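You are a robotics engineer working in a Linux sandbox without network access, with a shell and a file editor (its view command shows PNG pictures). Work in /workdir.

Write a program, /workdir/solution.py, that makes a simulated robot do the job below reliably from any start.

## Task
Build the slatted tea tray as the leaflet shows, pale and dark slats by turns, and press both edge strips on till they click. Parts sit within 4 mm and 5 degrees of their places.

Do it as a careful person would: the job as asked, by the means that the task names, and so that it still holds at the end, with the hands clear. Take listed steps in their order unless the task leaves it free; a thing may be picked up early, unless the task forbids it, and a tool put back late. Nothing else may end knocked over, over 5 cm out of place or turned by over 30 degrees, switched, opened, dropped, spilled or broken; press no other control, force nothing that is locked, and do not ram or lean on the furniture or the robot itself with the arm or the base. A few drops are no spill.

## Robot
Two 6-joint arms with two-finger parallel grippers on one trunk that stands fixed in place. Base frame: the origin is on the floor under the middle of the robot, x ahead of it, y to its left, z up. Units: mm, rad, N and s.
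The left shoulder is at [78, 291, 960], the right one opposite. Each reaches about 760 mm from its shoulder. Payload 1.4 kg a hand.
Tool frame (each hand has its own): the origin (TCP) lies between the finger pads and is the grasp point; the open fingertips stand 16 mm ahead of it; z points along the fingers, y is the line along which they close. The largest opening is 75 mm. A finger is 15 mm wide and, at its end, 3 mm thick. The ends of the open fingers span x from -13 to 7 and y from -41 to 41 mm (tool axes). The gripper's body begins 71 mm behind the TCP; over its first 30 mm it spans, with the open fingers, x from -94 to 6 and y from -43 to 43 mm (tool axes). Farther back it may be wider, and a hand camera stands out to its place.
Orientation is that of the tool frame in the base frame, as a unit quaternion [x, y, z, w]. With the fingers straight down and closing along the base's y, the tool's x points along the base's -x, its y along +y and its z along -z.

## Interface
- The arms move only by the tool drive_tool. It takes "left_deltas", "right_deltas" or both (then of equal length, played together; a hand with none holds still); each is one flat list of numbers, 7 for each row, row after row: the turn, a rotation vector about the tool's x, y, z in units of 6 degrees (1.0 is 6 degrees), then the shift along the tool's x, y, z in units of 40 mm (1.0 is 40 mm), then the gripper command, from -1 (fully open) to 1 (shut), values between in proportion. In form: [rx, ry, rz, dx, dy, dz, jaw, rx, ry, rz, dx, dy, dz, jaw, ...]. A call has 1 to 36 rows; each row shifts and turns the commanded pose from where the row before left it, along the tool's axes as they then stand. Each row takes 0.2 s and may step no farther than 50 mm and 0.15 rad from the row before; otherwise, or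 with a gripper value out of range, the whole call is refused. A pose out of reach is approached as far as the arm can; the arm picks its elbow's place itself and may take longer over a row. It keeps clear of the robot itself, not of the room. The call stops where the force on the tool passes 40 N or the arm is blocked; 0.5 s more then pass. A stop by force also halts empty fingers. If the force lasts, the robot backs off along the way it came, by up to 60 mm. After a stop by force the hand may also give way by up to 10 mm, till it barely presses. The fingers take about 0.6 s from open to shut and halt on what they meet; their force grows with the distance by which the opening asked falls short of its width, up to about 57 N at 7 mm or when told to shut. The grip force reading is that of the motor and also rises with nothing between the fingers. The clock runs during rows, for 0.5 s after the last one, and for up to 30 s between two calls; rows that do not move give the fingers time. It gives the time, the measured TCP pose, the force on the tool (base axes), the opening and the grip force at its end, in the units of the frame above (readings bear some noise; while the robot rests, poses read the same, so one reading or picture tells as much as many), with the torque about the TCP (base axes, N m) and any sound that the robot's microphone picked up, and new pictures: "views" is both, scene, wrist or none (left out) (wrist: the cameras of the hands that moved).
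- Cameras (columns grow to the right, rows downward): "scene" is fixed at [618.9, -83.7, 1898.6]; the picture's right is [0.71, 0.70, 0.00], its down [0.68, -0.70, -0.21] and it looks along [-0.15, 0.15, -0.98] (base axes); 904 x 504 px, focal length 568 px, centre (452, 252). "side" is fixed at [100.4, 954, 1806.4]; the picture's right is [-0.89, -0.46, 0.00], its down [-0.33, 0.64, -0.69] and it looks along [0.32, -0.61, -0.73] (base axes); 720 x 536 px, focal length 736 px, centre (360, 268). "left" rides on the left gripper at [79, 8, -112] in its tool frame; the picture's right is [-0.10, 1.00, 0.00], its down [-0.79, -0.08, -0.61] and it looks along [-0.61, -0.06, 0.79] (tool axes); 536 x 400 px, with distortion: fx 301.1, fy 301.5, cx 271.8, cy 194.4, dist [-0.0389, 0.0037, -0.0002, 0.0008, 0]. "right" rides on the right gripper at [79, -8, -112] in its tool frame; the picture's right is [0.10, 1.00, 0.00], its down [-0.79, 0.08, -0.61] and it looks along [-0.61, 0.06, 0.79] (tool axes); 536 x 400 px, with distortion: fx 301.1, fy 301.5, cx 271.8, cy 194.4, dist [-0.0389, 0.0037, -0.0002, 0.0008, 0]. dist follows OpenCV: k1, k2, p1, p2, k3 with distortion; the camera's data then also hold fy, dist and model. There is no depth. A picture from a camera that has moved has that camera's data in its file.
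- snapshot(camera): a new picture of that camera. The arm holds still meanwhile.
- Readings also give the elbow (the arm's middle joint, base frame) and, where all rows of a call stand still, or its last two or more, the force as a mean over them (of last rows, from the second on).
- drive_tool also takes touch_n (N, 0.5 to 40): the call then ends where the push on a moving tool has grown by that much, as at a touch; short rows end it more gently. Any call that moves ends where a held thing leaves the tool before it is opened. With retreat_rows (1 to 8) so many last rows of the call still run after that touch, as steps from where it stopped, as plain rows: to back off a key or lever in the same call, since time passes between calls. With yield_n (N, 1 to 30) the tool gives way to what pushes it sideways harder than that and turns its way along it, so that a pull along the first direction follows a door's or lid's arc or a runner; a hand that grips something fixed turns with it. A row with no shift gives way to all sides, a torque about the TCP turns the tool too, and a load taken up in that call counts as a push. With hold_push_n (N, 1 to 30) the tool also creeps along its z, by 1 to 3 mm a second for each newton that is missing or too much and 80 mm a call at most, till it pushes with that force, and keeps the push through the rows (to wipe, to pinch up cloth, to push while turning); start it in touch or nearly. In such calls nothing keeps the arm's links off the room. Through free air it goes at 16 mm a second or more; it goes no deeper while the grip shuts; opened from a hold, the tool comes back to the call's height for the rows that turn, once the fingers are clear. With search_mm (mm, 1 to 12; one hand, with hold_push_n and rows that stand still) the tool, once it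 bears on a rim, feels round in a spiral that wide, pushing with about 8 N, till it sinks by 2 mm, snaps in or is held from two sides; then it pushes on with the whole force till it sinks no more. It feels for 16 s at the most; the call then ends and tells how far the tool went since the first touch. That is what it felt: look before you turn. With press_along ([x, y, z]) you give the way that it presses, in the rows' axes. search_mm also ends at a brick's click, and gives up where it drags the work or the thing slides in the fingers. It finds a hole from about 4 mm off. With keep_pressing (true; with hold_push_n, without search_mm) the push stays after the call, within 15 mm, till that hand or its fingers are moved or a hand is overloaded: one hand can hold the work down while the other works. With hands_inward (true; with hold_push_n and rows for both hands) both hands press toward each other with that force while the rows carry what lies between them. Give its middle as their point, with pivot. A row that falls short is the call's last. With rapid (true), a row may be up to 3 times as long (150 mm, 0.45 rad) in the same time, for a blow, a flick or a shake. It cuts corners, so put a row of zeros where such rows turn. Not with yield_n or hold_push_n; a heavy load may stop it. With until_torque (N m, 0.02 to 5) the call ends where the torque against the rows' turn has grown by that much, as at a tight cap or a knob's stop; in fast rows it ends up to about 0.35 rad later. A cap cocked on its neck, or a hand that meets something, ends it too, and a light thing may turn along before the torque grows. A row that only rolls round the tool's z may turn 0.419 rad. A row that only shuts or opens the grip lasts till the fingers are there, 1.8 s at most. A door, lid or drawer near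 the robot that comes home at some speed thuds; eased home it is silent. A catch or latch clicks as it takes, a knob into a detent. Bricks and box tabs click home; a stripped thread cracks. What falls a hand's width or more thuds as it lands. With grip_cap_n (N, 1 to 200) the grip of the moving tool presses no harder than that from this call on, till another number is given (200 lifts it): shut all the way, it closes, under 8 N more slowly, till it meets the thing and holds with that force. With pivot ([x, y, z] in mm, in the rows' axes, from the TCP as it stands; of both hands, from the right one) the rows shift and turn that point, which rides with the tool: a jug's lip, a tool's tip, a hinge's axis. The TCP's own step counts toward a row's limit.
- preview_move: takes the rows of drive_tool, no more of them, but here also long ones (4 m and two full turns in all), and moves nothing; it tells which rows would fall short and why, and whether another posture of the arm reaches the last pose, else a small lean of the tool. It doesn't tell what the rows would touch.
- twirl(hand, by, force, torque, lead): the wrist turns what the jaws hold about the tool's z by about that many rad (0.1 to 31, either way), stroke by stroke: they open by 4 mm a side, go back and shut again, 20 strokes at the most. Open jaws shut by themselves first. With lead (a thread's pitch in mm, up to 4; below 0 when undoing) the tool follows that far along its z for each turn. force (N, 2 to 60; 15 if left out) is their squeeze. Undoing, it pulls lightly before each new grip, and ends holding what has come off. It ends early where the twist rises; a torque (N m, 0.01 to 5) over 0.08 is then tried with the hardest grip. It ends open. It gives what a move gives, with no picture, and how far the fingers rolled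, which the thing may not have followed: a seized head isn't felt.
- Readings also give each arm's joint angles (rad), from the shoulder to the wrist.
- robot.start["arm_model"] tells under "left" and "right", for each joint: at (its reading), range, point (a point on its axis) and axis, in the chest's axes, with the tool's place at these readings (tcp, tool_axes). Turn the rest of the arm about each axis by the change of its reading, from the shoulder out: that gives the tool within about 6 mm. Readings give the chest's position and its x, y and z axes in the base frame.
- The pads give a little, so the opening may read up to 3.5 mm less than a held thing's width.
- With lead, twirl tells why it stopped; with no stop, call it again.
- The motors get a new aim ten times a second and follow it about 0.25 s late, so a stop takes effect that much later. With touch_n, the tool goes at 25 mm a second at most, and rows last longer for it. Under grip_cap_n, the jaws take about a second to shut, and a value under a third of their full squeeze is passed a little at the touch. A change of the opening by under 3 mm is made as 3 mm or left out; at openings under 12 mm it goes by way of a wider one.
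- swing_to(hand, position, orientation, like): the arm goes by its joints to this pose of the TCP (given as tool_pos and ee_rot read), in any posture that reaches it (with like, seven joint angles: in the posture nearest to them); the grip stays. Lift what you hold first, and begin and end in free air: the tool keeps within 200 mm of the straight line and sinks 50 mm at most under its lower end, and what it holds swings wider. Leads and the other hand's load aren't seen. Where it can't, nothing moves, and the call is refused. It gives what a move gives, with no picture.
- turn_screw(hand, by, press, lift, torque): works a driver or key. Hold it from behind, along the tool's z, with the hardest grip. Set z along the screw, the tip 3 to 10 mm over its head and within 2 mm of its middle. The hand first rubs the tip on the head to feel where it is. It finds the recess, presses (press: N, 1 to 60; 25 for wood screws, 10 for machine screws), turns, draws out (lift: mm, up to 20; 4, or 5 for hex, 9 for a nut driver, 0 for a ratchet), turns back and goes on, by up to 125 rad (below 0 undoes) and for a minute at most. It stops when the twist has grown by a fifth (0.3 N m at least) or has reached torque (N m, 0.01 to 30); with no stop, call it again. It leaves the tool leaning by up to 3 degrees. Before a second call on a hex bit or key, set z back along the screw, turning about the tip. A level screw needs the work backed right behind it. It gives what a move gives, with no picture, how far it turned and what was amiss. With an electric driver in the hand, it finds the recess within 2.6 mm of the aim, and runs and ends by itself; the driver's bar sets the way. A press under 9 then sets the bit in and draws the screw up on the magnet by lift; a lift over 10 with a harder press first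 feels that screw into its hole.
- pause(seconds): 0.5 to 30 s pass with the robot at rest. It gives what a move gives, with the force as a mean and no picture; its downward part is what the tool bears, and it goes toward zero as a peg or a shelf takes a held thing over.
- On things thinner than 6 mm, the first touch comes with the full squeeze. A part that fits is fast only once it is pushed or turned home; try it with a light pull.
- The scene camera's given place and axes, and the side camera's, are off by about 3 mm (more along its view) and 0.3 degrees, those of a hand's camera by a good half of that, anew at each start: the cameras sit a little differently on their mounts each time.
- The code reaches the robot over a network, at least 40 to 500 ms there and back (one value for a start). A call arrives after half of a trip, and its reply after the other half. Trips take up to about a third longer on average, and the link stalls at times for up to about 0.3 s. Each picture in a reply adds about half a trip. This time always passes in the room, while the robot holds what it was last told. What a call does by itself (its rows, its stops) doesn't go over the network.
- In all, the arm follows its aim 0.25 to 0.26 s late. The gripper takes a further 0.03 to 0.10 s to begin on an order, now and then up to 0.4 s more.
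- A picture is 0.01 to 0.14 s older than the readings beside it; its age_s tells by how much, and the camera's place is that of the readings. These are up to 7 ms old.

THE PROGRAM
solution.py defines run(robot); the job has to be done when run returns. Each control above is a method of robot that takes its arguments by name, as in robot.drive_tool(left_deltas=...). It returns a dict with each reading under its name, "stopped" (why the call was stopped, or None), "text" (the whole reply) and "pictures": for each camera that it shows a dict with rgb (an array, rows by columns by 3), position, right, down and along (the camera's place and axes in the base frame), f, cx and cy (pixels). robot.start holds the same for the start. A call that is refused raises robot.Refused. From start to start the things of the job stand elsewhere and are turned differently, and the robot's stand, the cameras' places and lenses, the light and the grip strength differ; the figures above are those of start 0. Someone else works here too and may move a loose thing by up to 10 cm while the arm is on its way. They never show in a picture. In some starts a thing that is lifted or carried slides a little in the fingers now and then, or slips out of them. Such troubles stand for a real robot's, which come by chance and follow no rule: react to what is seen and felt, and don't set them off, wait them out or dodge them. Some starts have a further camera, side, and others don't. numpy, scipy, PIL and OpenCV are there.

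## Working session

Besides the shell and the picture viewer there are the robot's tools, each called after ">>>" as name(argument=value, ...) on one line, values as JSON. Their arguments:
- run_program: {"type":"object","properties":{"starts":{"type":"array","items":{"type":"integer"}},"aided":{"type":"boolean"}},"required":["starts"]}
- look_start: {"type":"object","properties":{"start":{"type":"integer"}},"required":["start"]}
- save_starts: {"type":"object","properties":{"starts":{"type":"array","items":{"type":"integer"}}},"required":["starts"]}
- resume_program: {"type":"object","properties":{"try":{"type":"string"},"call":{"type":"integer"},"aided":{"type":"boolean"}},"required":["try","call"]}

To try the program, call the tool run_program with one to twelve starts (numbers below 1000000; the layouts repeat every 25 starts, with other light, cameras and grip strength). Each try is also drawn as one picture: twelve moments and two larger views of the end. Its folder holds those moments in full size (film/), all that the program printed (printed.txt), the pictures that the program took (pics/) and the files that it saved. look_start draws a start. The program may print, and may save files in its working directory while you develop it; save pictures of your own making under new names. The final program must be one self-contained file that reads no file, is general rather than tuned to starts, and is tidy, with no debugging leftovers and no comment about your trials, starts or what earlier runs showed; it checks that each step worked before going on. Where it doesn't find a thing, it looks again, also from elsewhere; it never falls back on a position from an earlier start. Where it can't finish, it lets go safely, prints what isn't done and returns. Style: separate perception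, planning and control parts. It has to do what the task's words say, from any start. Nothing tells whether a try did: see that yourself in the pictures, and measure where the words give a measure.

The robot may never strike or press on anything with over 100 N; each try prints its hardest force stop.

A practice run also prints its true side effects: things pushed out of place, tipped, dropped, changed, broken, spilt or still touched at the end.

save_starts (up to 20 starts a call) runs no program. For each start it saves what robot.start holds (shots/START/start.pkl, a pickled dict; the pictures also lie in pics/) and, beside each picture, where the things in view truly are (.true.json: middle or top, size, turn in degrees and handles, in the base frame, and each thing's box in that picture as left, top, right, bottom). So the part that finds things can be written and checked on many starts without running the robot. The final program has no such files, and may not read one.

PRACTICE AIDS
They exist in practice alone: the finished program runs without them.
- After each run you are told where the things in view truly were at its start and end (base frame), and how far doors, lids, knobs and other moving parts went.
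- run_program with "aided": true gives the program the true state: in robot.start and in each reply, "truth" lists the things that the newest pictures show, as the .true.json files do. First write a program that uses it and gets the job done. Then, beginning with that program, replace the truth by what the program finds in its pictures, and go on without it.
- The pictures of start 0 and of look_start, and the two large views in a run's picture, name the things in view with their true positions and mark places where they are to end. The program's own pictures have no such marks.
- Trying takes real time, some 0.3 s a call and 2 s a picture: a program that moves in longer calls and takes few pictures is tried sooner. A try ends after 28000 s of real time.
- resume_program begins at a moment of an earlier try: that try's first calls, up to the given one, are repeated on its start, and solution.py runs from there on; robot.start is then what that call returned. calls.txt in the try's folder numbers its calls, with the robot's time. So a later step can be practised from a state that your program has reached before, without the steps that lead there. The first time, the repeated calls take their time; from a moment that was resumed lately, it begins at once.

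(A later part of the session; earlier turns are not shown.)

```bash
cd /workdir; grep -n -E "carry_out|MISHAP|pull_frame|SURVEY|hook|press_strip" runs/053_start170/trace.txt | sed 's/  */ /g' | cut -c1-330 | head -60; cat runs/053_start170/printed.txt | head
```

```text
4: 12.7 #5 SURVEY frame(646.3 107.8 740.0|87.1) drip pan(546.9 448.4 740.0|3.3) edge strip(466.0 95.8 740.0|-88.7) edge strip(391.9 72.4 740.0|-88.6) bearer(510.6 339.2 740.0|0.0) bearer(515.1 294.8 740.0|-4.0) pale slat(384.0 -209.7 740.0|87.0) pale slat(566.4 -84.9 740.0|1.4) pale slat(463.4 -214.9 740.0|-88.1) pale slat(510.8
20: 67.3 #20 carry_out edge strip(392.4 72.9 740.0|-88.6) left off0 p10 open48 ->(370.0 109.0 740.0|-90.0) plNone c0.0/0.0
40: 96.9 #41 carry_out edge strip(466.9 95.7 740.0|-88.7) left off0 p10 open48 ->(420.0 108.2 740.0|-90.0) plNone c0.0/0.0
60: 121.7 #62 pull_frame (554.9 97.9 740.0|90.0)
73: 141.3 #76 carry_out drip pan(547.3 447.8 740.0|3.5) left off0 p30 open28 ->(563.8 103.5 752.0|-88.5) pl0 c0.0/0.0
108: 194.5 #118 carry_out edge strip(420.8 107.9 740.0|-90.2) left off0 p15 open48 ->(508.0 436.0 740.0|15.0) plNone c0.0/0.0
127: 222.7 #137 carry_out bearer(508.9 339.2 740.0|0.1) left off0 p10 open30 ->(523.8 102.7 775.6|-88.4) pl1 c0.0/0.0
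156: 260.0 #170 carry_out edge strip(371.5 109.4 740.0|-90.2) left off0 p15 open48 ->(562.0 346.0 740.0|0.0) plNone c0.0/0.0
168: 276.4 #182 MISHAP left arm: the edge strip slipped out
177: 294.0 #190 SURVEY frame(563.7 104.3 740.1|91.7) seated edge strip(507.7 435.0 740.0|14.6) lost seated bearer(515.5 295.0 740.0|-3.9) pale slat(384.6 -209.8 740.0|87.0) pale slat(565.9 -85.4 740.0|1.9) pale slat(464.4 -214.8 740.0|-88.5) pale slat(509.9 -184.8 740.0|-90.1) dark slat(581.6 -210.8 740.0|73.9) dark slat(690.4 -
181: 304.4 #193 SURVEY frame(564.3 104.1 740.1|91.4) seated edge strip(507.6 435.4 740.0|14.5) lost seated bearer(514.6 294.9 740.0|-4.3) pale slat(384.7 -209.7 740.0|87.1) pale slat(565.9 -85.4 740.0|1.9) pale slat(464.3 -214.9 740.0|-88.5) pale slat(509.8 -184.8 740.0|-90.1) dark slat(581.6 -210.8 740.0|73.9) dark slat(690.4 -
184: 310.1 #196 SURVEY frame(563.3 104.1 740.1|91.6) seated edge strip(507.6 435.4 740.0|14.5) lost seated bearer(515.6 294.9 740.0|-4.0) pale slat(384.9 -209.8 740.0|87.0) pale slat(565.9 -85.4 740.0|1.9) pale slat(464.3 -214.9 740.0|-88.5) pale slat(509.8 -184.8 740.0|-90.1) dark slat(581.6 -210.8 740.0|73.9) dark slat(690.4 -
187: 316.7 #199 SURVEY frame(563.1 104.3 740.1|91.5) seated edge strip(507.8 435.3 740.0|14.7) lost seated bearer(515.8 294.9 740.0|-4.1) pale slat(384.9 -209.8 740.0|87.0) pale slat(565.9 -85.4 740.0|1.9) pale slat(464.3 -214.9 740.0|-88.5) pale slat(509.8 -184.8 740.0|-90.1) dark slat(581.6 -210.8 740.0|73.9) dark slat(690.4 -
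191: 331.2 #202 SURVEY frame(563.2 104.5 740.1|91.6) seated edge strip(508.0 435.2 740.0|14.6) lost seated bearer(515.4 294.8 740.0|-4.1) pale slat(384.9 -209.8 740.0|87.0) pale slat(565.8 -85.4 740.0|1.8) pale slat(464.0 -215.2 740.0|-88.4) pale slat(510.0 -184.7 740.0|-89.9) dark slat(582.0 -210.5 740.0|74.0) dark slat(690.5 -
194: 337.3 #204 SURVEY frame(563.3 104.9 740.1|91.6) seated edge strip(508.0 435.2 740.0|14.6) lost seated bearer(515.5 294.7 740.0|-4.1) pale slat(384.9 -209.9 740.0|87.0) pale slat(565.8 -85.4 740.0|1.9) pale slat(463.8 -215.1 740.0|-88.3) pale slat(509.8 -184.8 740.0|-89.9) dark slat(582.2 -210.7 740.0|73.9) dark slat(690.5 -
197: 343.6 #206 SURVEY frame(563.5 105.0 740.1|91.5) seated edge strip(508.0 435.2 740.0|14.6) lost seated bearer(515.5 294.7 740.0|-4.1) pale slat(384.9 -209.9 740.0|87.0) pale slat(565.9 -85.4 740.0|1.9) pale slat(463.8 -215.1 740.0|-88.3) pale slat(509.8 -184.8 740.0|-89.9) dark slat(582.1 -210.6 740.0|74.1) dark slat(690.6 -
199: 351.7 #207 pull_frame (447.5 105.0 740.0|90.0)
213: 375.9 #222 carry_out bearer(515.5 294.7 740.0|-4.1) left off0 p10 open30 ->(490.1 102.7 775.5|-89.3) pl0 c0.0/0.0
244: 421.0 #256 carry_out pale slat(384.9 -209.9 740.0|87.0) right off0 p10 open42 ->(450.7 -8.3 788.3|0.5) pl0 c0.0/0.0
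272: 462.1 #285 carry_out pale slat(464.4 -214.8 740.0|-88.4) right off7 p20 open42 ->(450.2 65.6 788.4|0.6) pl1 c0.0/0.0
303: 508.0 #317 carry_out pale slat(509.8 -184.3 740.0|-89.9) right off0 p15 open42 ->(418.0 -176.0 740.0|-30.0) plNone c0.0/0.0
326: 545.1 #337 carry_out pale slat(418.5 -176.1 740.0|-29.3) left off0 p30 open42 ->(450.1 139.8 788.4|0.7) pl2 c0.0/0.0
357: 596.3 #368 carry_out pale slat(565.9 -84.9 739.9|2.0) right off-17 p25 open42 ->(418.0 -176.0 740.0|-30.0) plNone c0.0/0.0
383: 627.9 #391 carry_out pale slat(420.9 -176.6 740.0|-30.8) left off0 p30 open42 ->(449.5 213.9 788.3|0.4) pl3 c0.0/0.0
412: 678.4 #422 carry_out dark slat(582.8 -210.3 740.0|74.4) right off7 p20 open42 ->(451.1 28.3 788.6|0.4) pl0 c0.1/0.0
447: 726.4 #456 hook dark slat(691.3 -171.9 739.9|84.4) push right [ 704.7 -176. 757.2] [ 94.6 3.8 -36.8] by [-129.8 -6.7 -0. ] c1.4
463: 768.3 #473 SURVEY frame(450.1 102.1 740.2|90.5) seated edge strip(507.8 435.0 740.0|14.8) lost seated seated seated seated seated seated seated dark slat(571.1 -175.6 740.0|85.5) dark slat(775.2 -226.3 740.0|-86.6)
467: 779.2 #475 SURVEY frame(450.3 101.7 740.2|90.3) seated edge strip(507.7 435.4 740.0|14.8) lost seated seated seated seated seated seated seated dark slat(571.1 -175.6 740.0|85.5) dark slat(775.2 -226.3 740.0|-86.6)
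470: 785.3 #477 SURVEY frame(450.2 101.9 740.2|90.5) seated edge strip(507.7 435.4 740.0|14.8) lost seated seated seated seated seated seated seated dark slat(571.1 -175.6 740.0|85.5) dark slat(775.2 -226.3 740.0|-86.6)
473: 791.7 #479 SURVEY frame(450.1 102.0 740.2|90.4) seated edge strip(507.9 435.3 740.0|14.7) lost seated seated seated seated seated seated seated dark slat(571.1 -175.6 740.0|85.5) dark slat(775.2 -226.3 740.0|-86.6)
477: 805.8 #482 SURVEY frame(450.1 102.4 740.2|90.6) seated edge strip(508.0 434.8 740.0|14.9) lost seated seated seated seated seated seated seated dark slat(571.3 -175.3 740.0|85.7) dark slat(775.2 -226.3 740.0|-86.6)
480: 811.9 #484 SURVEY frame(449.9 102.6 740.2|90.6) seated edge strip(508.0 434.8 740.0|14.9) lost seated seated seated seated seated seated seated dark slat(571.3 -175.7 740.0|85.6) dark slat(775.2 -226.3 740.0|-86.6)
483: 818.3 #486 SURVEY frame(450.0 102.6 740.2|90.7) seated edge strip(508.0 434.8 740.0|14.9) lost seated seated seated seated seated seated seated dark slat(571.2 -175.9 740.0|85.6) dark slat(775.1 -226.2 740.0|-86.6)
485: 826.3 #487 carry_out dark slat(571.2 -175.9 740.0|85.6) right off0 p30 open42 ->(450.0 102.6 788.5|0.7) pl1 c0.0/0.0
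520: 879.9 #520 hook dark slat(774.8 -226.4 740.0|-86.5) push right [ 779.8 -226.7 752.2] [ 85.6 8.9 -60.6] by [-129.6 -10.6 -0. ] c3.4
536: 924.0 #537 SURVEY frame(450.5 102.6 740.2|90.5) seated edge strip(507.9 434.7 740.0|14.9) lost seated seated seated seated seated seated seated seated dark slat(664.6 -235.5 740.0|-85.2)
540: 935.2 #539 SURVEY frame(450.5 101.9 740.2|90.3) seated edge strip(507.8 435.3 740.0|14.8) lost seated seated seated seated seated seated seated seated dark slat(664.6 -235.5 740.0|-85.2)
543: 941.5 #542 SURVEY frame(450.3 102.2 740.2|90.5) seated edge strip(507.8 435.3 740.0|14.8) lost seated seated seated seated seated seated seated seated dark slat(664.6 -235.5 740.0|-85.2)
546: 948.1 #544 SURVEY frame(450.3 102.2 740.2|90.5) seated edge strip(507.9 435.4 740.0|14.9) lost seated seated seated seated seated seated seated seated dark slat(664.6 -235.5 740.0|-85.2)
550: 962.3 #547 SURVEY frame(450.1 102.7 740.2|90.6) seated edge strip(508.0 435.1 740.0|14.9) lost seated seated seated seated seated seated seated seated dark slat(665.1 -236.5 740.0|-85.1)
553: 968.6 #549 SURVEY frame(449.9 102.5 740.2|90.6) seated edge strip(508.0 435.1 740.0|14.9) lost seated seated seated seated seated seated seated seated dark slat(665.1 -236.5 740.0|-85.1)
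556: 974.9 #551 SURVEY frame(449.9 102.5 740.2|90.6) seated edge strip(508.0 435.1 740.0|14.9) lost seated seated seated seated seated seated seated seated dark slat(665.0 -236.6 740.0|-85.1)
559: 982.7 #552 hook dark slat(665.0 -236.6 740.0|-85.1) push right [ 680.4 -235.4 758.6] [ 90.3 2.7 -27.9] by [-129.4 -12.4 -0. ] c0.5
574:1017.7 #568 SURVEY frame(449.9 102.3 740.2|90.5) seated edge strip(508.0 435.1 740.0|14.9) lost seated seated seated seated seated seated seated seated dark slat(556.6 -247.3 740.0|-82.0)
578:1029.4 #570 SURVEY frame(450.1 101.7 740.2|90.3) seated edge strip(507.8 435.6 740.0|14.8) lost seated seated seated seated seated seated seated seated dark slat(556.6 -247.3 740.0|-82.0)
581:1035.6 #573 SURVEY frame(450.1 102.1 740.2|90.5) seated edge strip(507.8 435.6 740.0|14.8) lost seated seated seated seated seated seated seated seated dark slat(556.6 -247.3 740.0|-82.0)
584:1042.3 #575 SURVEY frame(450.1 102.3 740.2|90.4) seated edge strip(508.0 435.4 740.0|14.8) lost seated seated seated seated seated seated seated seated dark slat(556.6 -247.3 740.0|-82.0)
588:1056.3 #578 SURVEY frame(449.9 102.7 740.2|90.6) seated edge strip(508.1 435.1 740.0|14.9) lost seated seated seated seated seated seated seated seated dark slat(557.2 -248.1 740.0|-82.1)
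591:1062.4 #580 SURVEY frame(449.9 102.4 740.2|90.6) seated edge strip(508.1 435.1 740.0|14.9) lost seated seated seated seated seated seated seated seated dark slat(557.2 -248.1 740.0|-82.1)
594:1068.6 #582 SURVEY frame(449.9 102.5 740.2|90.6) seated edge strip(508.1 435.1 740.0|14.9) lost seated seated seated seated seated seated seated seated dark slat(557.2 -248.1 740.0|-82.0)
596:1076.6 #583 carry_out dark slat(557.2 -248.1 740.0|-82.0) right off0 p15 open42 ->(418.0 -176.0 740.0|-30.0) plNone c0.0/0.0
620:1107.5 #604 carry_out dark slat(419.5 -173.2 740.0|-30.5) left off0 p30 open42 ->(449.1 176.8 788.4|0.6) pl2 c0.0/0.0
650:1162.7 #636 carry_out edge strip(507.8 434.6 739.9|15.2) left off0 p10 open48 ->(374.1 102.5 800.8|-89.6) pl1 c0.0/0.0
677:1199.8 #667 press_strip edge strip(374.2 102.6 802.2|-89.7)
697:1235.7 #686 SURVEY frame(450.3 103.3 740.2|90.5) seated seated lost seated seated seated seated seated seated seated seated seated
701:1246.0 #688 SURVEY frame(450.3 102.9 740.2|90.5) seated seated lost seated seated seated seated seated seated seated seated seated
704:1252.1 #691 SURVEY frame(450.4 102.9 740.2|90.5) seated seated lost seated seated seated seated seated seated seated seated seated
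707:1258.7 #693 SURVEY frame(450.2 102.6 740.2|90.4) seated seated lost seated seated seated seated seated seated seated seated seated
711:1273.0 #696 SURVEY frame(450.2 102.6 740.2|90.5) seated seated lost seated seated seated seated seated seated seated seated seated
714:1279.1 #698 SURVEY frame(450.0 102.5 740.2|90.5) seated seated lost seated seated seated seated seated seated seated seated seated
Setback: left arm: the edge strip slipped out
Setback: one edge strip is not to be seen
Setback: one edge strip is not to be seen
Setback: one edge strip is not to be seen
Setback: one edge strip is not to be seen
Setback: one edge strip is not to be seen
Setback: one edge strip is not to be seen
Setback: one edge strip is not to be seen
Setback: one edge strip is not to be seen
Setback: one edge strip is not to be seen
```

View /workdir/runs/053_start170/film.png

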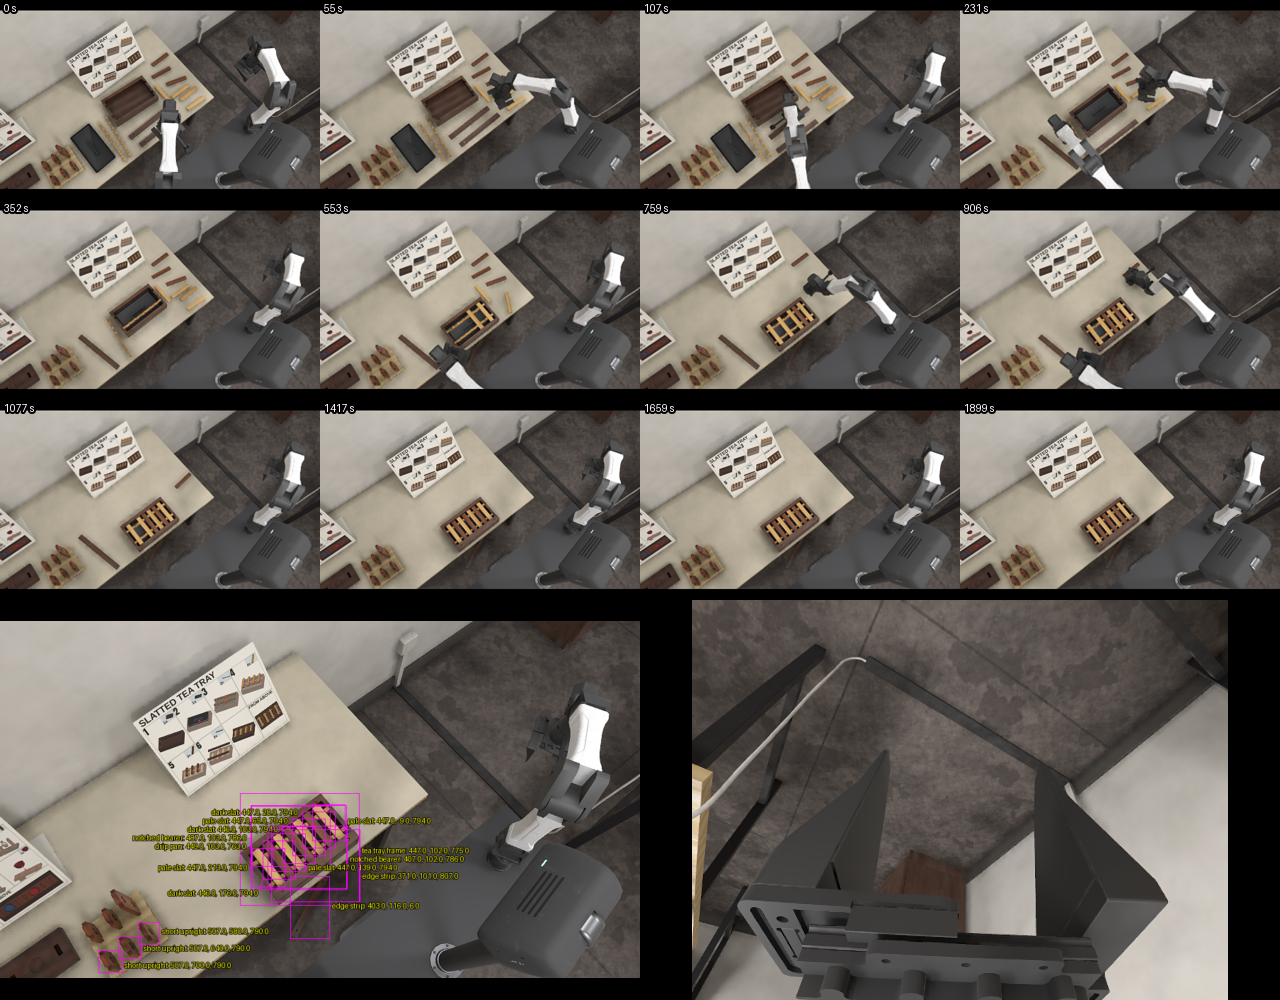

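```bash
cd /workdir; grep -n -E "carry_out edge|press_strip|MISHAP" runs/053_start151/trace.txt | sed 's/  */ /g' | cut -c1-200; cat dev/trace.py | head -120
```

```text
20: 76.5 #20 carry_out edge strip(413.1 1.1 740.0|-89.0) left off0 p15 open48 ->(328.0 418.0 740.0|90.0) plNone c0.0/0.0
85: 211.3 #94 carry_out edge strip(348.9 -5.6 740.0|85.3) left off0 p15 open48 ->(526.0 292.0 740.0|0.0) plNone c0.0/0.0
481: 985.1 #500 carry_out edge strip(330.7 420.6 740.0|90.2) left off0 p10 open48 ->(354.1 -7.4 800.8|-89.5) pl1 c0.0/0.0
595:1203.3 #606 press_strip edge strip(354.2 -6.4 802.2|-89.4)
607:1225.7 #618 carry_out edge strip(525.9 291.1 739.8|-0.1) left off20 p25 open48 ->(506.7 -4.8 801.0|-89.5) pl0 c0.0/0.0
877:1711.6 #844 press_strip edge strip(505.8 -4.4 802.7|-89.3)
import pickle, time, traceback, os
np.set_printoptions(precision=1, suppress=True, linewidth=220)
_T={'t':0,'n':0,'calls':0,'depth':0,'w':None,'looks':[]}
_L=open('trace.txt','w') if __name__!='__main__' and 'Rec' not in globals() and os.environ.get('OFFLINE') is None else None
def _p(*a): print('%6.1f #%d'%(_T['t'],_T['calls']),' '*_T['depth'],*a,file=_L,flush=True)
def _d(P): return '(%.1f %.1f %.1f|%.1f)'%(*P[:3,3],yaw_of(P)/DEG)
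def _s(x):
    if isinstance(x,Part): return x.kind.name+_d(x.pose)
    if isinstance(x,(Hand,Kind)): return x.name
    if isinstance(x,Transfer): return '%s %s off%.0f p%.0f open%.0f ->%s pl%s c%.1f/%.1f'%(_s(x.part),x.take.grasp.hand.name,x.take.grasp.offset,x.take.grasp.pitch/DEG,x.take.opening,_d(x.leave.where),x.place,x.take.cost,x.leave.cost)
    if isinstance(x,Push): return 'push %s %s %s by %s c%.1f'%(x.hand.name,x.tool[:3,3],np.array(hand_angles(x.tool[:3,:3]))/DEG,x.shift,x.cost)
    if isinstance(x,np.ndarray) and x.shape==(4,4): return _d(x)
    if isinstance(x,float): return '%.1f'%x
    return str(x) if isinstance(x,(int,bool,np.bool_,str)) else ''
def _trace(cls,name,after=None):
    f=getattr(cls,name)
    def g(self,*a,**k):
        if not after: _p(name,*[_s(x) for x in a])
        _T['depth']+=1
        try: r=f(self,*a,**k)
        except Mishap as e:
            if not hasattr(e,'told'): e.told=1; _p('MISHAP',e)
            raise
        finally: _T['depth']-=1
        if after: after(self,r,*a,**k)
        return r
    setattr(cls,name,g)
for n in ('survey','look_round','carry_out','pull_frame','hook','press_strip','_work_in','recover','put_down','turn_over','_hand_over'): _trace(Worker,n)
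def _after_drive(self,r,*a,**k):
    h=self.hand; e=miss_between(self.command,h.reading); line=''
    w=_T['w']
    if h.load and _T.get('local') is not None: line=str(_T['local'].offsets().ravel())
    snd=['HEARD '+self.heard] if self.heard!=getattr(self,'told','') and self.heard else []; self.told=self.heard
    _p('.',h.name[0],h.pose[:3,3],'e',e[:3],e[3:]/DEG,'F',self.force,'o%.1f'%h.opening,line,*snd,*(['room%.0f/%.0f'%(h.kinematics.solve(self.command)[1],h.kinematics.solve(h.reading)[1]),'q',np.array(_T['reply'][h.name+'_joint angles'])/DEG] if h.kinematics.solve(h.reading)[1]<7 else []))
_trace(Arm,'drive',_after_drive)
_fi=Fitting.__init__
def _finit(self,*a): _fi(self,*a); _T['local']=_T['fit']=self
Fitting.__init__=_finit
_trace(Arm,'follow')
_trace(Hand,'_move_tool',lambda self,r,s:_p('tool',self.name,s))
_fs=World._follow_slide
def _follow(self,part,views):
    g=part.node.mean; t=time.time(); _fs(self,part,views)
    if part.node.mean is not g:
        s=step_between(g,part.node.mean); _p('SLID',s[:3],s[3:]/DEG,'%.1fs'%(time.time()-t))
World._follow_slide=_follow
_lg=Worker.let_go
def _let(self,*a): _T['local']=None; _T['last']=a[0].load; return _lg(self,*a)
Worker.let_go=_let
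_acc=World._accept
def _accept(self,views,outlines,before):
    ch={h.name[0]:step_between(h.node.mean,h.node.local) for h in views}
    im=overlay(views,outlines)
    mv={p:step_between(p.node.mean,p.node.local) for p in self.known()}
    r=_acc(self,views,outlines,before); _T['n']+=1
    cv2.imwrite('look%03d.jpg'%_T['n'],im)
    line=' '.join('%s%s%s'%(k,v[:3],v[3:]/DEG) for k,v in ch.items())
    ms=' '.join('%s%d'%(p.kind.name[:2],p.match*100)+('*' if np.linalg.norm(mv[p][:3])>1.5 else '') for p in self.known() if p.match is not None and (p.match<0.75 or p.state==HELD or p.kind is FRAME or np.linalg.norm(mv[p][:3])>1.5))
    for p in self.those(SEATED):
        if p.match is not None and p is _T.get('last'): line+=' seat%s'%_T['fit'].offsets().ravel()
    for h in views:
        if h.load:
            line+=' grip%s%s'%(mv[h.load][:3],mv[h.load][3:]/DEG)
            if _T.get('local') is not None: line+=' off'+str(_T['local'].offsets().ravel())
    lw=_T.get('lw')
    if lw: line+=' M%s'%('-' if lw.match is None else '%d'%(lw.match*100))
    _p('LOOK',_T['n'],'ok' if r else 'FAILED',line,ms)
    return r
World._accept=_accept
_tk=Worker.take
def _take(self,*a): _T['last']=_T['local']=None; return _tk(self,*a)
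Worker.take=_take
_lk=World.look
def _look(self,pictures,lengthwise=None):
    _T['lw']=lengthwise
    _T['looks'].append((dump_world(self),{h.name:dict(p,rgb=int(p['rgb'].sum())) for h,p in pictures.items()},self.parts.index(lengthwise) if lengthwise else None))
    return _lk(self,pictures,lengthwise)
World.look=_look
_trace(World,'seek',lambda self,r,v:_p('SURVEY',*[_s(p) if p.state==LOOSE else p.state for p in self.parts]))
_ph=plan_hook
def plan_hook(*a):
    r=_ph(*a); _p(_s(r)); return r
class _Robot:
    def __init__(s,r): s.r=r; s.start=r.start; s.Refused=r.Refused
    def __getattr__(s,n):
        def g(**k):
            r=getattr(s.r,n)(**k); _T['calls']+=1; _T['t']=r.get('t',_T['t']); _T['reply']=r if 't' in r and 'left_opening' in r else _T.get('reply'); return r
        return g
_wi=Worker.__init__
def _init(self,robot): _wi(self,robot); _T['w']=self
Worker.__init__=_init
Job.MOST_MISHAPS=12
_run=run
def run(robot):
    t=time.time()
    try: _run(_Robot(robot))
    except Exception as e: _p(traceback.format_exc()); print('EXC',repr(e))
    w=_T['w'].world
    pickle.dump((robot.start,_T['looks'],dump_world(w)),open('looks.pkl','wb'))
    print('END cpu %.0f wall %.0f'%(time.process_time(),time.time()-t),[p.state for p in w.parts].count(SEATED),'seated',sum(p.clicked for p in w.parts),'clicked')
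_cl=Arm._call
def _call(self,control,**k):
    try: return _cl(self,control,**k)
    except Mishap as e:
        r=_T.get('reply')
        if r: _p('TEXT',' | '.join(l for l in r['text'].split('\n') if not l.startswith(('left_','right_','chest')) or l.startswith(self.hand.name+'_joint') or l.startswith(self.hand.name+'_tool'))[:700])
        raise
Arm._call=_call
_trace(Arm,'_brushes_foreign_things',lambda self,r,c:r and _p('HIGH'))
```

```bash
cd /workdir; sed -n 607,760p runs/053_start151/trace.txt | sed 's/  */ /g; s/\[ /[/g' | cut -c1-210 | awk 'NR>12' | head -90
```

```text
1250.6 #629 . l [507. 26.9 843.9] e [0.5 5.2 -4. ] [0.5 0.5 0.7] F [-4.2 2.8 -0.9] o29.2 [-6.9 -0.3 23.1 -7. 3.1 29.7]
1250.6 #632 tool left [0. -0. 0.]
1250.6 #632 LOOK 103 ok l[-0.4 0. -0.7][0. 0.5 -0. ] r[-0.1 -0. 0.1][-0. 0. -0.] grip[0.3 -0.1 0.2][-0.3 -0.2 0.1] off[-7.9 -1.8 23.9 -8. 1.9 29.1] M97 fr89 ed57 ed97
1255.2 #633 . l [505.5 21.3 834.1] e [-1.1 4.9 -7.8] [0.6 0.7 0.3] F [-10.9 6.6 -2.2] o29.2 [-1.2 -0.6 13. -1.3 -0.4 20.6]
1256.3 #634 . l [506.6 20.5 836.4] e [-0.2 5. -5.6] [0.7 0.7 0.3] F [-3.8 2.7 -0.5] o29.2 [-0.4 0.9 15.1 -0.5 0.6 23.1]
1256.3 #637 LOOK 104 ok l[-0. -0. 0.4][0. 0.1 -0. ] r[-0. -0. 0.1][0. -0. -0.] grip[0.1 -0. 0. ][0. -0. -0.] off[-0.8 -0.3 14.4 -1. -1. 22.3] M91 fr89 ed64 ed91
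1256.3 #637 _work_in 
1261.2 #638 . l [506.8 19.1 822.5] e [0.5 3.4 2.2] [0.5 0.3 0.2] F [4.5 -2. 2.4] o29.2 [1.3 1.3 0.7 1.2 0.8 9.9]
1262.7 #639 . l [506.4 19.6 824.2] e [2.1 4.8 -5.8] [1.1 -0.2 0.4] F [10.9 -6.4 -0.3] o29.2 [1.1 0.9 1.3 0.8 0.5 13.4]
1264.4 #640 . l [507.2 18.8 821.5] e [0.7 1.5 4.5] [-0.9 0.2 0. ] F [7.5 -2.1 1.2] o29.2 [1.4 1.5 0.9 1.3 1.5 7.4]
1264.4 #640 follow 
1268.5 #641 . l [506.4 18.4 821.4] e [1.9 2.1 4.7] [-1. 0.1 0.3] F [2.7 0.4 2.9] o29.2 [1.8 0.6 0.6 1.7 0.9 7.4]
1269.9 #642 . l [505.9 18.8 823.7] e [2.7 3.4 -6.5] [1.1 -0.3 0.3] F [3.5 -2. -0.6] o29.2 [1.9 0.6 0.7 1.6 -0.1 13. ]
1271.6 #643 . l [506.4 19.1 821.6] e [0.6 1. 5.5] [-1.3 -0.1 0.2] F [-7.8 4.8 1.5] o29.2 [1. 0.5 1.2 1. 1.1 7.1]
1271.6 #643 follow 
1275.7 #644 . l [506.4 18.6 821.3] e [2.3 1.8 5.4] [-1.2 0. 0.5] F [3.1 0.2 3.7] o29.2 [1.5 0.4 1.2 1.4 1.2 6.3]
1277.2 #645 . l [504.7 17.7 823.9] e [1.4 1.7 -6.2] [0.8 -0.5 -0. ] F [-7.5 3.4 -0.7] o29.2 [3. -0.4 0.5 2.7 -1.6 13.8]
1278.9 #646 . l [506.7 19.4 821.3] e [0.9 0.9 6.1] [-1.6 0.1 -0. ] F [-2.6 2.7 2. ] o29.2 [0.6 0.7 1.4 0.6 1.5 5.9]
1278.9 #646 follow 
1283.0 #647 . l [506.7 18.5 821.6] e [2.4 1.5 6.7] [-1.5 -0.1 0.3] F [0.6 1.9 2.7] o29.2 [1.5 0.4 2. 1.5 2. 5.9]
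1284.4 #648 . l [504.9 19.5 824.8] e [2.9 3.2 -5.3] [0.7 -0.6 0. ] F [5.1 -3.6 0.4] o29.2 [1.3 0.6 1.3 0.9 -2.5 15. ]
1286.3 #649 . l [506.3 18.8 823.4] e [1.7 0.1 9.2] [-1.9 0.4 -0.1] F [-2. 1.4 3.2] o29.2 [1.2 1.3 4. 1.1 -0.6 7.2]
1286.3 #649 follow 
1290.4 #650 . l [506.4 18.6 821.5] e [3.7 1.2 7.7] [-1.3 -0.1 0.6] F [1.2 0.3 2.1] o29.2 [1.1 0.5 3.1 1.1 1.1 3.9]
1291.4 #651 . l [506.1 18.7 822. ] e [4.2 2.7 11.6] [-0.5 -0.5 0.4] F [8.5 -3.3 5.2] o29.2 [1.3 0.5 1.9 1.3 0.8 7. ]
1291.4 #651 follow 
1295.5 #652 . l [505.6 18.1 821. ] e [2.9 -0.6 10.4] [-1.2 -0.6 0.3] F [-11.1 5.8 1.8] o29.2 [2.2 0. -0.2 2.1 0.3 7.5]
1297.2 #653 . l [505.4 20.4 825.8] e [2.7 0.7 -4.5] [0.2 -0.5 -0.3] F [3.8 -2.7 0.1] o29.2 [0.6 0.6 1.4 0.1 -1.3 17.4]
1298.8 #654 . l [507. 19.7 822.2] e [2.9 -0.8 6. ] [-1.7 -0.1 -0.1] F [1.1 0.3 2.2] o29.2 [0.6 1.6 1.2 0.5 1. 8.5]
1298.8 #654 follow 
1302.9 #655 . l [506.7 18.6 821.4] e [4.7 -0.3 5.5] [-1.4 -0.3 0.4] F [-1.1 2.8 1. ] o29.2 [1.5 0.6 0.9 1.4 1.9 7.1]
1304.4 #656 . l [505.5 19.8 825.1] e [4.4 1.6 -5. ] [0.5 -0.8 -0.1] F [0.3 -1.4 -1.1] o29.2 [1.1 0.3 1.2 0.7 -0.4 16. ]
1306.0 #657 . l [506.8 19.4 820.8] e [3.1 -1.2 5.6] [-1.8 -0.1 0. ] F [-4.7 3.5 0.1] o29.2 [0.6 0.5 0.6 0.6 2.1 5.9]
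1306.0 #657 follow 
1310.1 #658 . l [506.6 18.8 821. ] e [4.5 -0.3 6. ] [-1.6 -0.2 0.1] F [-2.9 1.9 1. ] o29.2 [1.2 0.5 1.1 1.1 1.5 5.7]
1311.6 #659 . l [504.4 19.7 825.4] e [4.6 1.2 -4.7] [0.5 -0.5 -0.2] F [10.2 -4.9 -0.4] o29.2 [1.2 0.3 1.5 0.7 -3.4 16.3]
1313.4 #660 . l [505.3 19.4 822.9] e [3. -1.4 8.6] [-2.3 -0.5 -0.5] F [-3.8 3.1 1.8] o29.2 [0.6 1. 2.8 0.6 -2. 7.8]
1313.4 #660 follow 
1317.5 #661 . l [506.2 19.3 822.1] e [5.3 0.1 8.1] [-1.4 -0.5 0.6] F [1.2 0.8 3.6] o29.2 [0.5 0.1 3.5 0.5 1.7 4.7]
1318.5 #662 . l [505.8 18.6 823. ] e [4.9 -0.4 12.7] [-0.5 -1.2 0.2] F [6. -3.2 4.8] o29.2 [1.4 0.1 3. 1.4 0.9 7.8]
1318.5 #662 follow 
1322.6 #663 . l [505.3 17.9 821.8] e [5. -1.4 11.2] [-1.1 -0.9 0.2] F [-3.6 2.2 2.5] o29.2 [2.3 -0.1 0.8 2.2 -0.2 8.1]
1324.2 #664 . l [505.2 20.8 827.4] e [4.1 -0.8 -2.9] [-0.2 -0.7 -0.3] F [7.4 -4.9 0.8] o29.2 [0.4 0.3 2.3 -0.3 -1.3 20.1]
1326.1 #665 . l [505.4 20.2 822.2] e [3.1 -2.2 6. ] [-1.9 -0.6 -0.5] F [-0.4 0.1 4.1] o29.2 [0.1 0.5 0.8 -0. -0.9 9.1]
1326.1 #665 follow 
1330.2 #666 . l [506.5 19.3 821.9] e [5.4 -1.2 5.9] [-1.4 -0.7 0.3] F [0.9 -0.1 1.4] o29.2 [0.9 0.3 1.3 0.8 2.2 7.5]
1331.8 #667 . l [505.5 20.6 826.7] e [5.1 0.9 -3.4] [0.3 -0.8 -0.4] F [11.2 -6.9 -0.8] o29.2 [0.4 0.3 2.4 -0.1 -0.4 18.2]
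1333.5 #668 . l [507. 20.3 821.8] e [4.2 -1.9 6.6] [-1.9 -0.5 -0.4] F [6. -3.3 1.5] o29.2 [-0.2 1.1 1.5 -0.2 2.2 7.1]
1333.5 #668 follow 
1337.6 #669 . l [506.7 19.2 821.1] e [5.6 -1. 6.1] [-1.6 -0.4 0. ] F [3.9 -1. 2.3] o29.2 [0.8 0.2 1.2 0.8 2.4 5.8]
1339.0 #670 . l [504.9 20.5 826. ] e [6.1 1. -4.1] [0.1 -1. -0. ] F [-4.7 1.8 -0.9] o29.2 [0.5 0.1 1.5 -0.1 -1.6 17.8]
1340.9 #671 . l [505.1 19.6 823.8] e [3.8 -2.2 9.6] [-2.3 -0.5 -0.6] F [7.7 -2.2 2.2] o29.2 [0.4 0.4 3.8 0.3 -1.7 8.7]
1340.9 #671 follow 
1345.0 #672 . l [505.8 19.5 822. ] e [5.8 -0.6 8. ] [-1.5 -0.7 0.3] F [-3.4 2.4 1.2] o29.2 [0.3 -0.1 3.3 0.3 1. 4.8]
1346.0 #673 . l [505.5 19.4 822.3] e [6. 0.2 11.9] [-0.4 -1. 0.1] F [4.5 -2.9 5.5] o29.2 [0.6 -0.2 2.4 0.6 0.7 6.9]
1346.0 #673 follow 
1350.1 #674 . l [505.6 18.9 821.5] e [5.5 -1.6 11. ] [-1.1 -1.1 0.1] F [-7.1 3.3 0.9] o29.2 [1.3 -0.1 0.5 1.2 0.8 8. ]
1351.8 #675 . l [505.5 21. 826.8] e [5.1 -1.1 -3.5] [-0.2 -0.7 -0.3] F [6.2 -4.2 -0.4] o29.2 [0.2 0.2 1.8 -0.4 -0.3 19.4]
1353.5 #676 . l [505.8 20.7 822. ] e [4.2 -2.2 5.8] [-2.2 -0.6 -0.7] F [-2.5 1.9 2. ] o29.2 [-0.3 0.7 0.3 -0.4 -0.3 9.6]
1353.5 #676 follow 
1357.5 #677 . l [506.4 19.5 821.6] e [6.2 -1.2 5.5] [-1.6 -0.8 0.1] F [-0.4 1.6 0.7] o29.2 [0.7 0.3 0.7 0.6 2. 7.6]
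1359.0 #678 . l [505.7 20.5 826.1] e [6.2 0.6 -4. ] [0.4 -0.9 -0.2] F [4.7 -3.3 -0.4] o29.2 [0.4 -0. 2. -0.1 0.7 17.4]
1360.7 #679 . l [506.6 19.7 821.8] e [4.7 -2.7 6.6] [-1.8 -0.6 -0.4] F [7.6 -2.8 0.8] o29.2 [0.4 0.4 1.5 0.3 2.3 7. ]
1360.7 #679 follow 
1364.8 #680 . l [506.5 19.2 821.3] e [6.2 -1.5 6.3] [-1.7 -0.6 0.1] F [-0.1 0.2 1.4] o29.2 [0.8 0. 1.3 0.8 2.6 6.1]
1366.3 #681 . l [504.3 20.7 826.2] e [6.2 0.5 -3.9] [0.2 -1. -0.4] F [5. -3.2 -0.5] o29.2 [0.4 0.1 1.8 -0.2 -3. 17.9]
1368.1 #682 . l [505.1 20. 823.2] e [4.5 -2.5 8.9] [-2.5 -0.4 -0.7] F [-4.3 2.4 1.4] o29.2 [0.1 0.5 2.8 0. -1.9 8.6]
1368.1 #682 follow 
1372.2 #683 . l [505.9 19.5 821.7] e [6.6 -1.1 7.7] [-1.7 -0.5 0.3] F [1.7 -1.2 2.3] o29.2 [0.4 -0.3 2.6 0.4 1.6 5.1]
1373.3 #684 . l [506.3 19.6 821.2] e [7.7 0.5 10.9] [-0.6 -0.8 0.3] F [-5.3 2.2 3.7] o29.2 [0.5 0.1 1. 0.4 1.9 6.4]
1373.3 #684 follow 
1377.4 #685 . l [506.2 19.8 820.9] e [6.4 -1.5 10.3] [-1.3 -0.8 0.1] F [-3.1 0.9 3.7] o29.2 [0.5 0.3 -0.4 0.4 1.4 7.7]
1379.6 #686 . l [500.4 25.5 847.4] e [0.6 3.5 -9.8] [0.8 1. -0.1] F [4.3 -4.2 -0.4] o29.2 [-5.2 -5.7 26.1 -5.4 -5.2 34.2]
1379.6 #690 LOOK 105 ok l[-0.8 -0.4 -0. ][0.1 0.4 -0. ] r[-0.2 -0.3 -0.2][0. 0. 0.] grip[-0.4 -0. -0.1][-0.1 0.3 -0.1] off[-6.1 -7. 26.8 -6.1 -7.5 32.4] M95 fr90 ed54 ed95
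1384.6 #691 . l [504.1 22.2 845.8] e [-0.4 4.7 -2.7] [0.5 0.8 -0.1] F [-2.6 0.6 -0.4] o29.2 [-1.7 -1.4 24.4 -1.9 -1.6 32.9]
1386.1 #692 . l [506. 21.1 837.2] e [0.2 4.4 -3. ] [0.5 0.7 -0.2] F [-5. 1.6 -1. ] o29.2 [-0.6 0.4 15.8 -0.7 0.3 24.3]
1386.1 #695 LOOK 106 ok l[0.1 -0.1 -0.2][-0. 0. 0.] r[0.1 -0. 0.1][0. -0. 0.] grip[-0.1 0. 0.2][-0.2 0.1 -0.1] off[-2. -0.2 15.6 -2.1 -1.2 23.5] M92 fr89 ed60 ed92
1386.1 #695 _work_in 
1391.0 #696 . l [507.5 19.8 822.6] e [1.5 3.2 2.7] [0.3 0.6 -0.1] F [1.6 -0.5 3.1] o29.2 [0.7 1.8 1. 0.5 2.2 10.8]
1392.1 #697 . l [506.8 19.1 821. ] e [1.8 2.2 4.5] [-0.8 0.2 -0.1] F [-0.5 -0.4 1.1] o29.2 [1. 1.2 1. 1. 1.7 6.6]
1392.1 #697 follow 
1396.2 #698 . l [506.5 18.7 820.8] e [3.1 2.4 4.4] [-0.8 0.2 0.1] F [4.5 -2.2 3.1] o29.2 [1.4 0.9 0.9 1.4 1.4 6.4]
1397.6 #699 . l [505.5 19.2 824.2] e [3.4 3.9 -5.5] [0.8 0. -0.1] F [-1.6 1.4 0.8] o29.2 [1.6 0.6 1.3 1.2 -0.8 14.3]
1399.4 #700 . l [507.6 19.9 820.6] e [2.9 1.8 4.9] [-1.2 0.5 -0.1] F [-5.6 1.7 0.8] o29.2 [0.1 1.8 1. 0.1 2.5 5.6]
1401.0 #701 . l [506.4 18.7 820.6] e [4.3 2.3 10.7] [-0.9 0.1 0.3] F [6.8 -2.2 5.9] o29.2 [1.5 0.6 0.5 1.5 1.5 6.5]
1401.0 #701 follow 
1405.0 #702 . l [506.1 18.2 820.9] e [4.7 1.2 10.7] [-1.3 -0.1 0.4] F [-2.6 2.9 3. ] o29.2 [2.1 0.5 0. 2. 1. 7.9]
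1406.7 #703 . l [505.4 19.5 823.5] e [4.9 3. -6.4] [0.7 0.1 -0.1] F [-5. 1.2 -0.3] o29.2 [1.3 0.8 0.4 0.9 -1.4 13.8]
1408.4 #704 . l [506.7 19.7 820.9] e [3.8 0.6 5.2] [-1.6 0.2 0. ] F [-3.7 2. 0.9] o29.2 [0.5 1.2 0.6 0.5 1.4 7.1]
1408.4 #704 follow 
```

```bash
cd /workdir; sed -n 852,880p runs/053_start151/trace.txt | sed 's/  */ /g; s/\[ /[/g' | cut -c1-230; echo; sed -n 575,596p runs/053_start151/trace.txt | sed 's/  */ /g; s/\[ /[/g' | cut -c1-230
```

```text
1669.7 #821 . l [508.3 22.6 821.8] e [7.3 -0.7 6.6] [-1.3 1. -0.4] F [5. -3.9 -0.8] o29.2 [-1.5 2.6 2.1 -1.6 2.9 8.6]
1669.7 #821 follow 
1673.9 #822 . l [507.9 21.3 820.3] e [8.2 0.9 5.3] [-0.8 1.2 0.2] F [6.4 -3.8 -0.9] o29.2 [-0.4 1.7 1.4 -0.4 3.2 5.8]
1675.4 #823 . l [506.3 20.4 824.5] e [7.5 1. -4.6] [0.6 1. -0.3] F [4.6 -3.4 -1. ] o29.2 [1.4 0.9 1.4 0.9 0.4 16.5]
1677.1 #824 . l [508. 21.2 819.7] e [6.5 -1. 5.5] [-1.1 1.3 -0.5] F [-6.6 2.8 0.5] o29.2 [-0.4 2.1 1.1 -0.4 2.9 4.6]
1678.5 #825 . l [507.4 21. 820.6] e [8.2 1.5 11.2] [-0.6 0.8 0.3] F [10.4 -4.9 3.3] o29.2 [0.1 1.2 0.9 -0. 2.9 7.2]
1678.5 #825 follow 
1682.7 #826 . l [507. 20.7 819.7] e [7.6 0.8 10.1] [-0.8 0.9 0.2] F [-10.7 3.9 2.3] o29.2 [0.4 1.3 -0.2 0.3 1.8 6.8]
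1684.4 #827 . l [505.7 21. 824. ] e [6.5 0.6 -5.2] [0.6 1.3 -0.3] F [-12.2 3.1 -1.4] o29.2 [0.8 0.8 0.9 0.3 -1. 16. ]
1686.1 #828 . l [507.7 21.4 820.4] e [6.7 -0.8 5.3] [-1.1 1.1 -0.2] F [-3.9 3. -0.2] o29.2 [-0.4 2.2 1.1 -0.4 2.1 6.7]
1686.1 #828 follow 
1690.1 #829 . l [506.9 20. 819.9] e [7.2 0.2 5.1] [-0.6 1.4 0.1] F [-2.4 0.6 0. ] o29.2 [0.8 1.1 1.4 0.8 1.4 4.9]
1691.6 #830 . l [506.6 19.5 819.4] e [7.3 0.2 10. ] [-0.3 1.4 0.1] F [5.1 -1.5 3.4] o29.2 [1.4 0.9 0.3 1.3 0.9 5.2]
1691.6 #830 follow 
1695.7 #831 . l [506.4 19.4 819.8] e [7.5 -0.4 10.3] [-0.9 1. 0. ] F [-4.3 2.1 1.8] o29.2 [1.8 1.1 -0.3 1.7 0.6 7.1]
1697.3 #832 . l [506.4 20.9 824.1] e [7. -0.5 -5.2] [0.6 1.1 -0.2] F [0.4 -1.1 -1.9] o29.2 [0.9 1.2 1. 0.4 0.2 16.1]
1699.0 #833 . l [507.6 21.9 821.9] e [6.6 -0.8 6.7] [-1.5 1.1 -0.3] F [-3.3 1.6 0.7] o29.2 [-0.8 2.2 1.8 -0.9 1.8 9.2]
1699.0 #833 follow 
1703.1 #834 . l [507.7 21. 819.4] e [8. 0.8 4.5] [-0.7 1.6 0.1] F [-2.1 1.3 1.5] o29.2 [-0.1 1.8 0.5 -0.1 2.3 4.8]
1704.5 #835 . l [507.1 20.6 819.1] e [7.4 0.3 9.8] [-0.4 1.3 0.2] F [4.5 -1.7 4.3] o29.2 [0.4 1. -0.1 0.3 2. 5.2]
1704.5 #838 LOOK 111 ok l[-0.7 -0.3 -0.4][0.1 0.1 0. ] r[-0.2 -0. -0.2][0. -0. -0.] grip[0.1 -0. -0. ][0. 0.7 0. ] off[0.2 -0.4 1.5 0.1 -0.3 4. ] M77 fr89 ed63 ed77
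1708.5 #839 . l [507.2 20.4 820.7] e [8.2 1.2 5.2] [-0.4 1.3 0.2] F [6.2 -3.5 1.1] o29.2 [0.7 1.2 2.9 0.7 1.8 5.2]
1710.2 #840 . l [507.3 20.1 819.1] e [8.2 0.6 3.6] [-0.5 1.2 -0.1] F [1.8 -0.3 1. ] o38.4 
1711.6 #841 . l [507.2 20.8 835.7] e [6.7 2.1 -5.7] [0.8 1.4 -0. ] F [-1.4 0.8 -1.1] o38.4 
1711.6 #844 LOOK 112 ok l[0.5 0.3 0.2][-0.1 0.1 -0. ] r[0.2 0.1 0. ][-0. 0. 0.1] seat[-0.2 -0.4 1.5 -0.2 0. 1.8] M85 fr86 ed60 da68
1711.6 #844 press_strip edge strip(505.8 -4.4 802.7|-89.3)
1722.7 #845 . l [191.1 523.8 998.4] e [14.4 3.2 8.4] [0.4 0.8 -0.6] F [0.7 0.6 0.5] o38.4 
1726.5 #846 . r [505.2 -8.8 847.1] e [2.2 -0.4 3.5] [0. -0.1 0.1] F [7.2 5. 0.8] o0.0 
1726.5 #848 LOOK 113 ok r[-0.4 0.7 -0.2][0. -0.1 0. ] seat[-0.2 -0.2 1.5 -0.2 0.1 1.8] fr78 ed57 pa42

1172.3 #584 . l [352.2 -4.2 842.3] e [-1.4 2.5 -3.3] [0.1 0.1 0.1] F [4.2 -4.7 0.1] o29.2 [-1.6 -2.1 21.2 -1.7 -2. 29.7]
1173.8 #585 . l [354.3 -5.3 838.7] e [-0.8 2.4 -1.4] [-0. -0.3 0.1] F [-0.4 0.4 -1. ] o29.2 [-0.4 0. 17.2 -0.6 0.2 26.4]
1173.8 #588 LOOK 97 ok l[-0.3 0.2 0. ][-0.1 -0. -0. ] r[-0.1 0.3 -0.1][0. 0. 0.] grip[-0.1 -0. 0.1][-0. 0.1 -0.1] off[-1.8 -0.8 16.8 -2. -0.9 25.7] M74 fr85 ed74 be74 pa66 pa73 da73
1173.8 #588 _work_in 
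1178.6 #589 . l [354.2 -5. 825.6] e [-1. 3.1 5.9] [0.3 -0.2 -0.1] F [-1.1 -0.3 4.1] o29.2 [-0.8 0.3 5.2 -0.9 -0.4 12.5]
1179.7 #590 . l [355.1 -5.7 825.5] e [-1.1 2.5 10.1] [-0.6 0.4 -0.3] F [-5.6 6.9 3.5] o29.2 [-0.4 0.9 7.7 -0.5 0.3 9.9]
1179.7 #590 follow 
1183.8 #591 . l [356.1 -7. 825.6] e [1.1 2.6 10.2] [-0.6 -0. 0.3] F [-1.8 3.1 4.6] o29.2 [0.8 1. 7.7 0.8 2.4 10. ]
1185.6 #592 . l [353.8 -7.5 833.5] e [0.2 2.3 -6.9] [0.4 0.3 0. ] F [2. -1.4 -2.4] o29.2 [1.7 -0.7 13.4 1.6 -0.8 20.1]
1187.7 #593 . l [355.4 -8.7 821.1] e [0.6 0.4 1.3] [-0. -0. -0.3] F [-0.3 -1.5 0.8] o29.2 [3. 1.4 0. 2.9 0.6 8.6]
1189.2 #594 . l [354.6 -7.9 824.9] e [0.5 -1.2 -5.2] [-0.2 -0. -0.4] F [2.9 -3.5 -0.7] o29.2 [2.8 0.7 0.8 2.3 -0.3 15.6]
1190.8 #595 . l [356.7 -7.4 819.8] e [1.1 -1. 4.1] [-1.3 -0.1 -0.1] F [-7. 5.6 1.1] o29.2 [1.5 1.8 0.3 1.4 2.8 5.8]
1190.8 #595 follow 
1194.9 #596 . l [356.1 -8.2 818.5] e [3.3 -1.4 3.1] [-1.1 -0.5 0.1] F [1.5 -1.6 2.4] o29.2 [2.2 1.6 -0.5 2.2 2.1 4.1]
1196.3 #597 . l [355.6 -8.6 818. ] e [2.9 -1.7 9. ] [-1.1 -0.5 -0.1] F [1.8 -1.9 4.6] o29.2 [2.6 1.4 -1. 2.6 1.3 3.5]
1196.3 #600 LOOK 98 ok l[-0.2 -0.3 -0.3][-0. -0. 0.1] r[-0.1 -0.1 -0.1][-0. 0. 0.] grip[-0.2 -0. 0.1][0. 0.9 0.1] off[0.9 -0.3 1.1 0.9 -0.3 1.8] M85 fr89 ed85 ed66 be62 pa68
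1200.2 #601 . l [355. -8.3 818.7] e [2.7 -1.3 4.5] [-1.1 -0.5 -0.1] F [0. -0.3 1.8] o29.2 [2.2 0.7 1.7 2.2 0.5 2.5]
1201.9 #602 . l [354.5 -7.9 816.8] e [2.5 -0.6 2.6] [-1. -0.3 -0. ] F [-0.9 0.3 1.7] o38.4 
1203.3 #603 . l [352.5 -6.1 834.1] e [-0.4 2.3 -6.9] [0.6 0.4 0.1] F [-0.1 0.9 -1.2] o38.4 
1203.3 #606 LOOK 99 ok l[0.1 -0.1 0.5][0. 0. -0.] r[-0. 0. -0.1][-0. 0. 0.] seat[0.3 -0.7 1.3 0.3 -0.2 1.4] M86 fr88 be72 pa66
1203.3 #606 press_strip edge strip(354.2 -6.4 802.2|-89.4)
1209.6 #607 . l [351.5 -4.2 841.8] e [-0.3 0.9 -1.6] [-0.4 -0.1 -0.5] F [-1.6 2. 0.3] o0.0 
```

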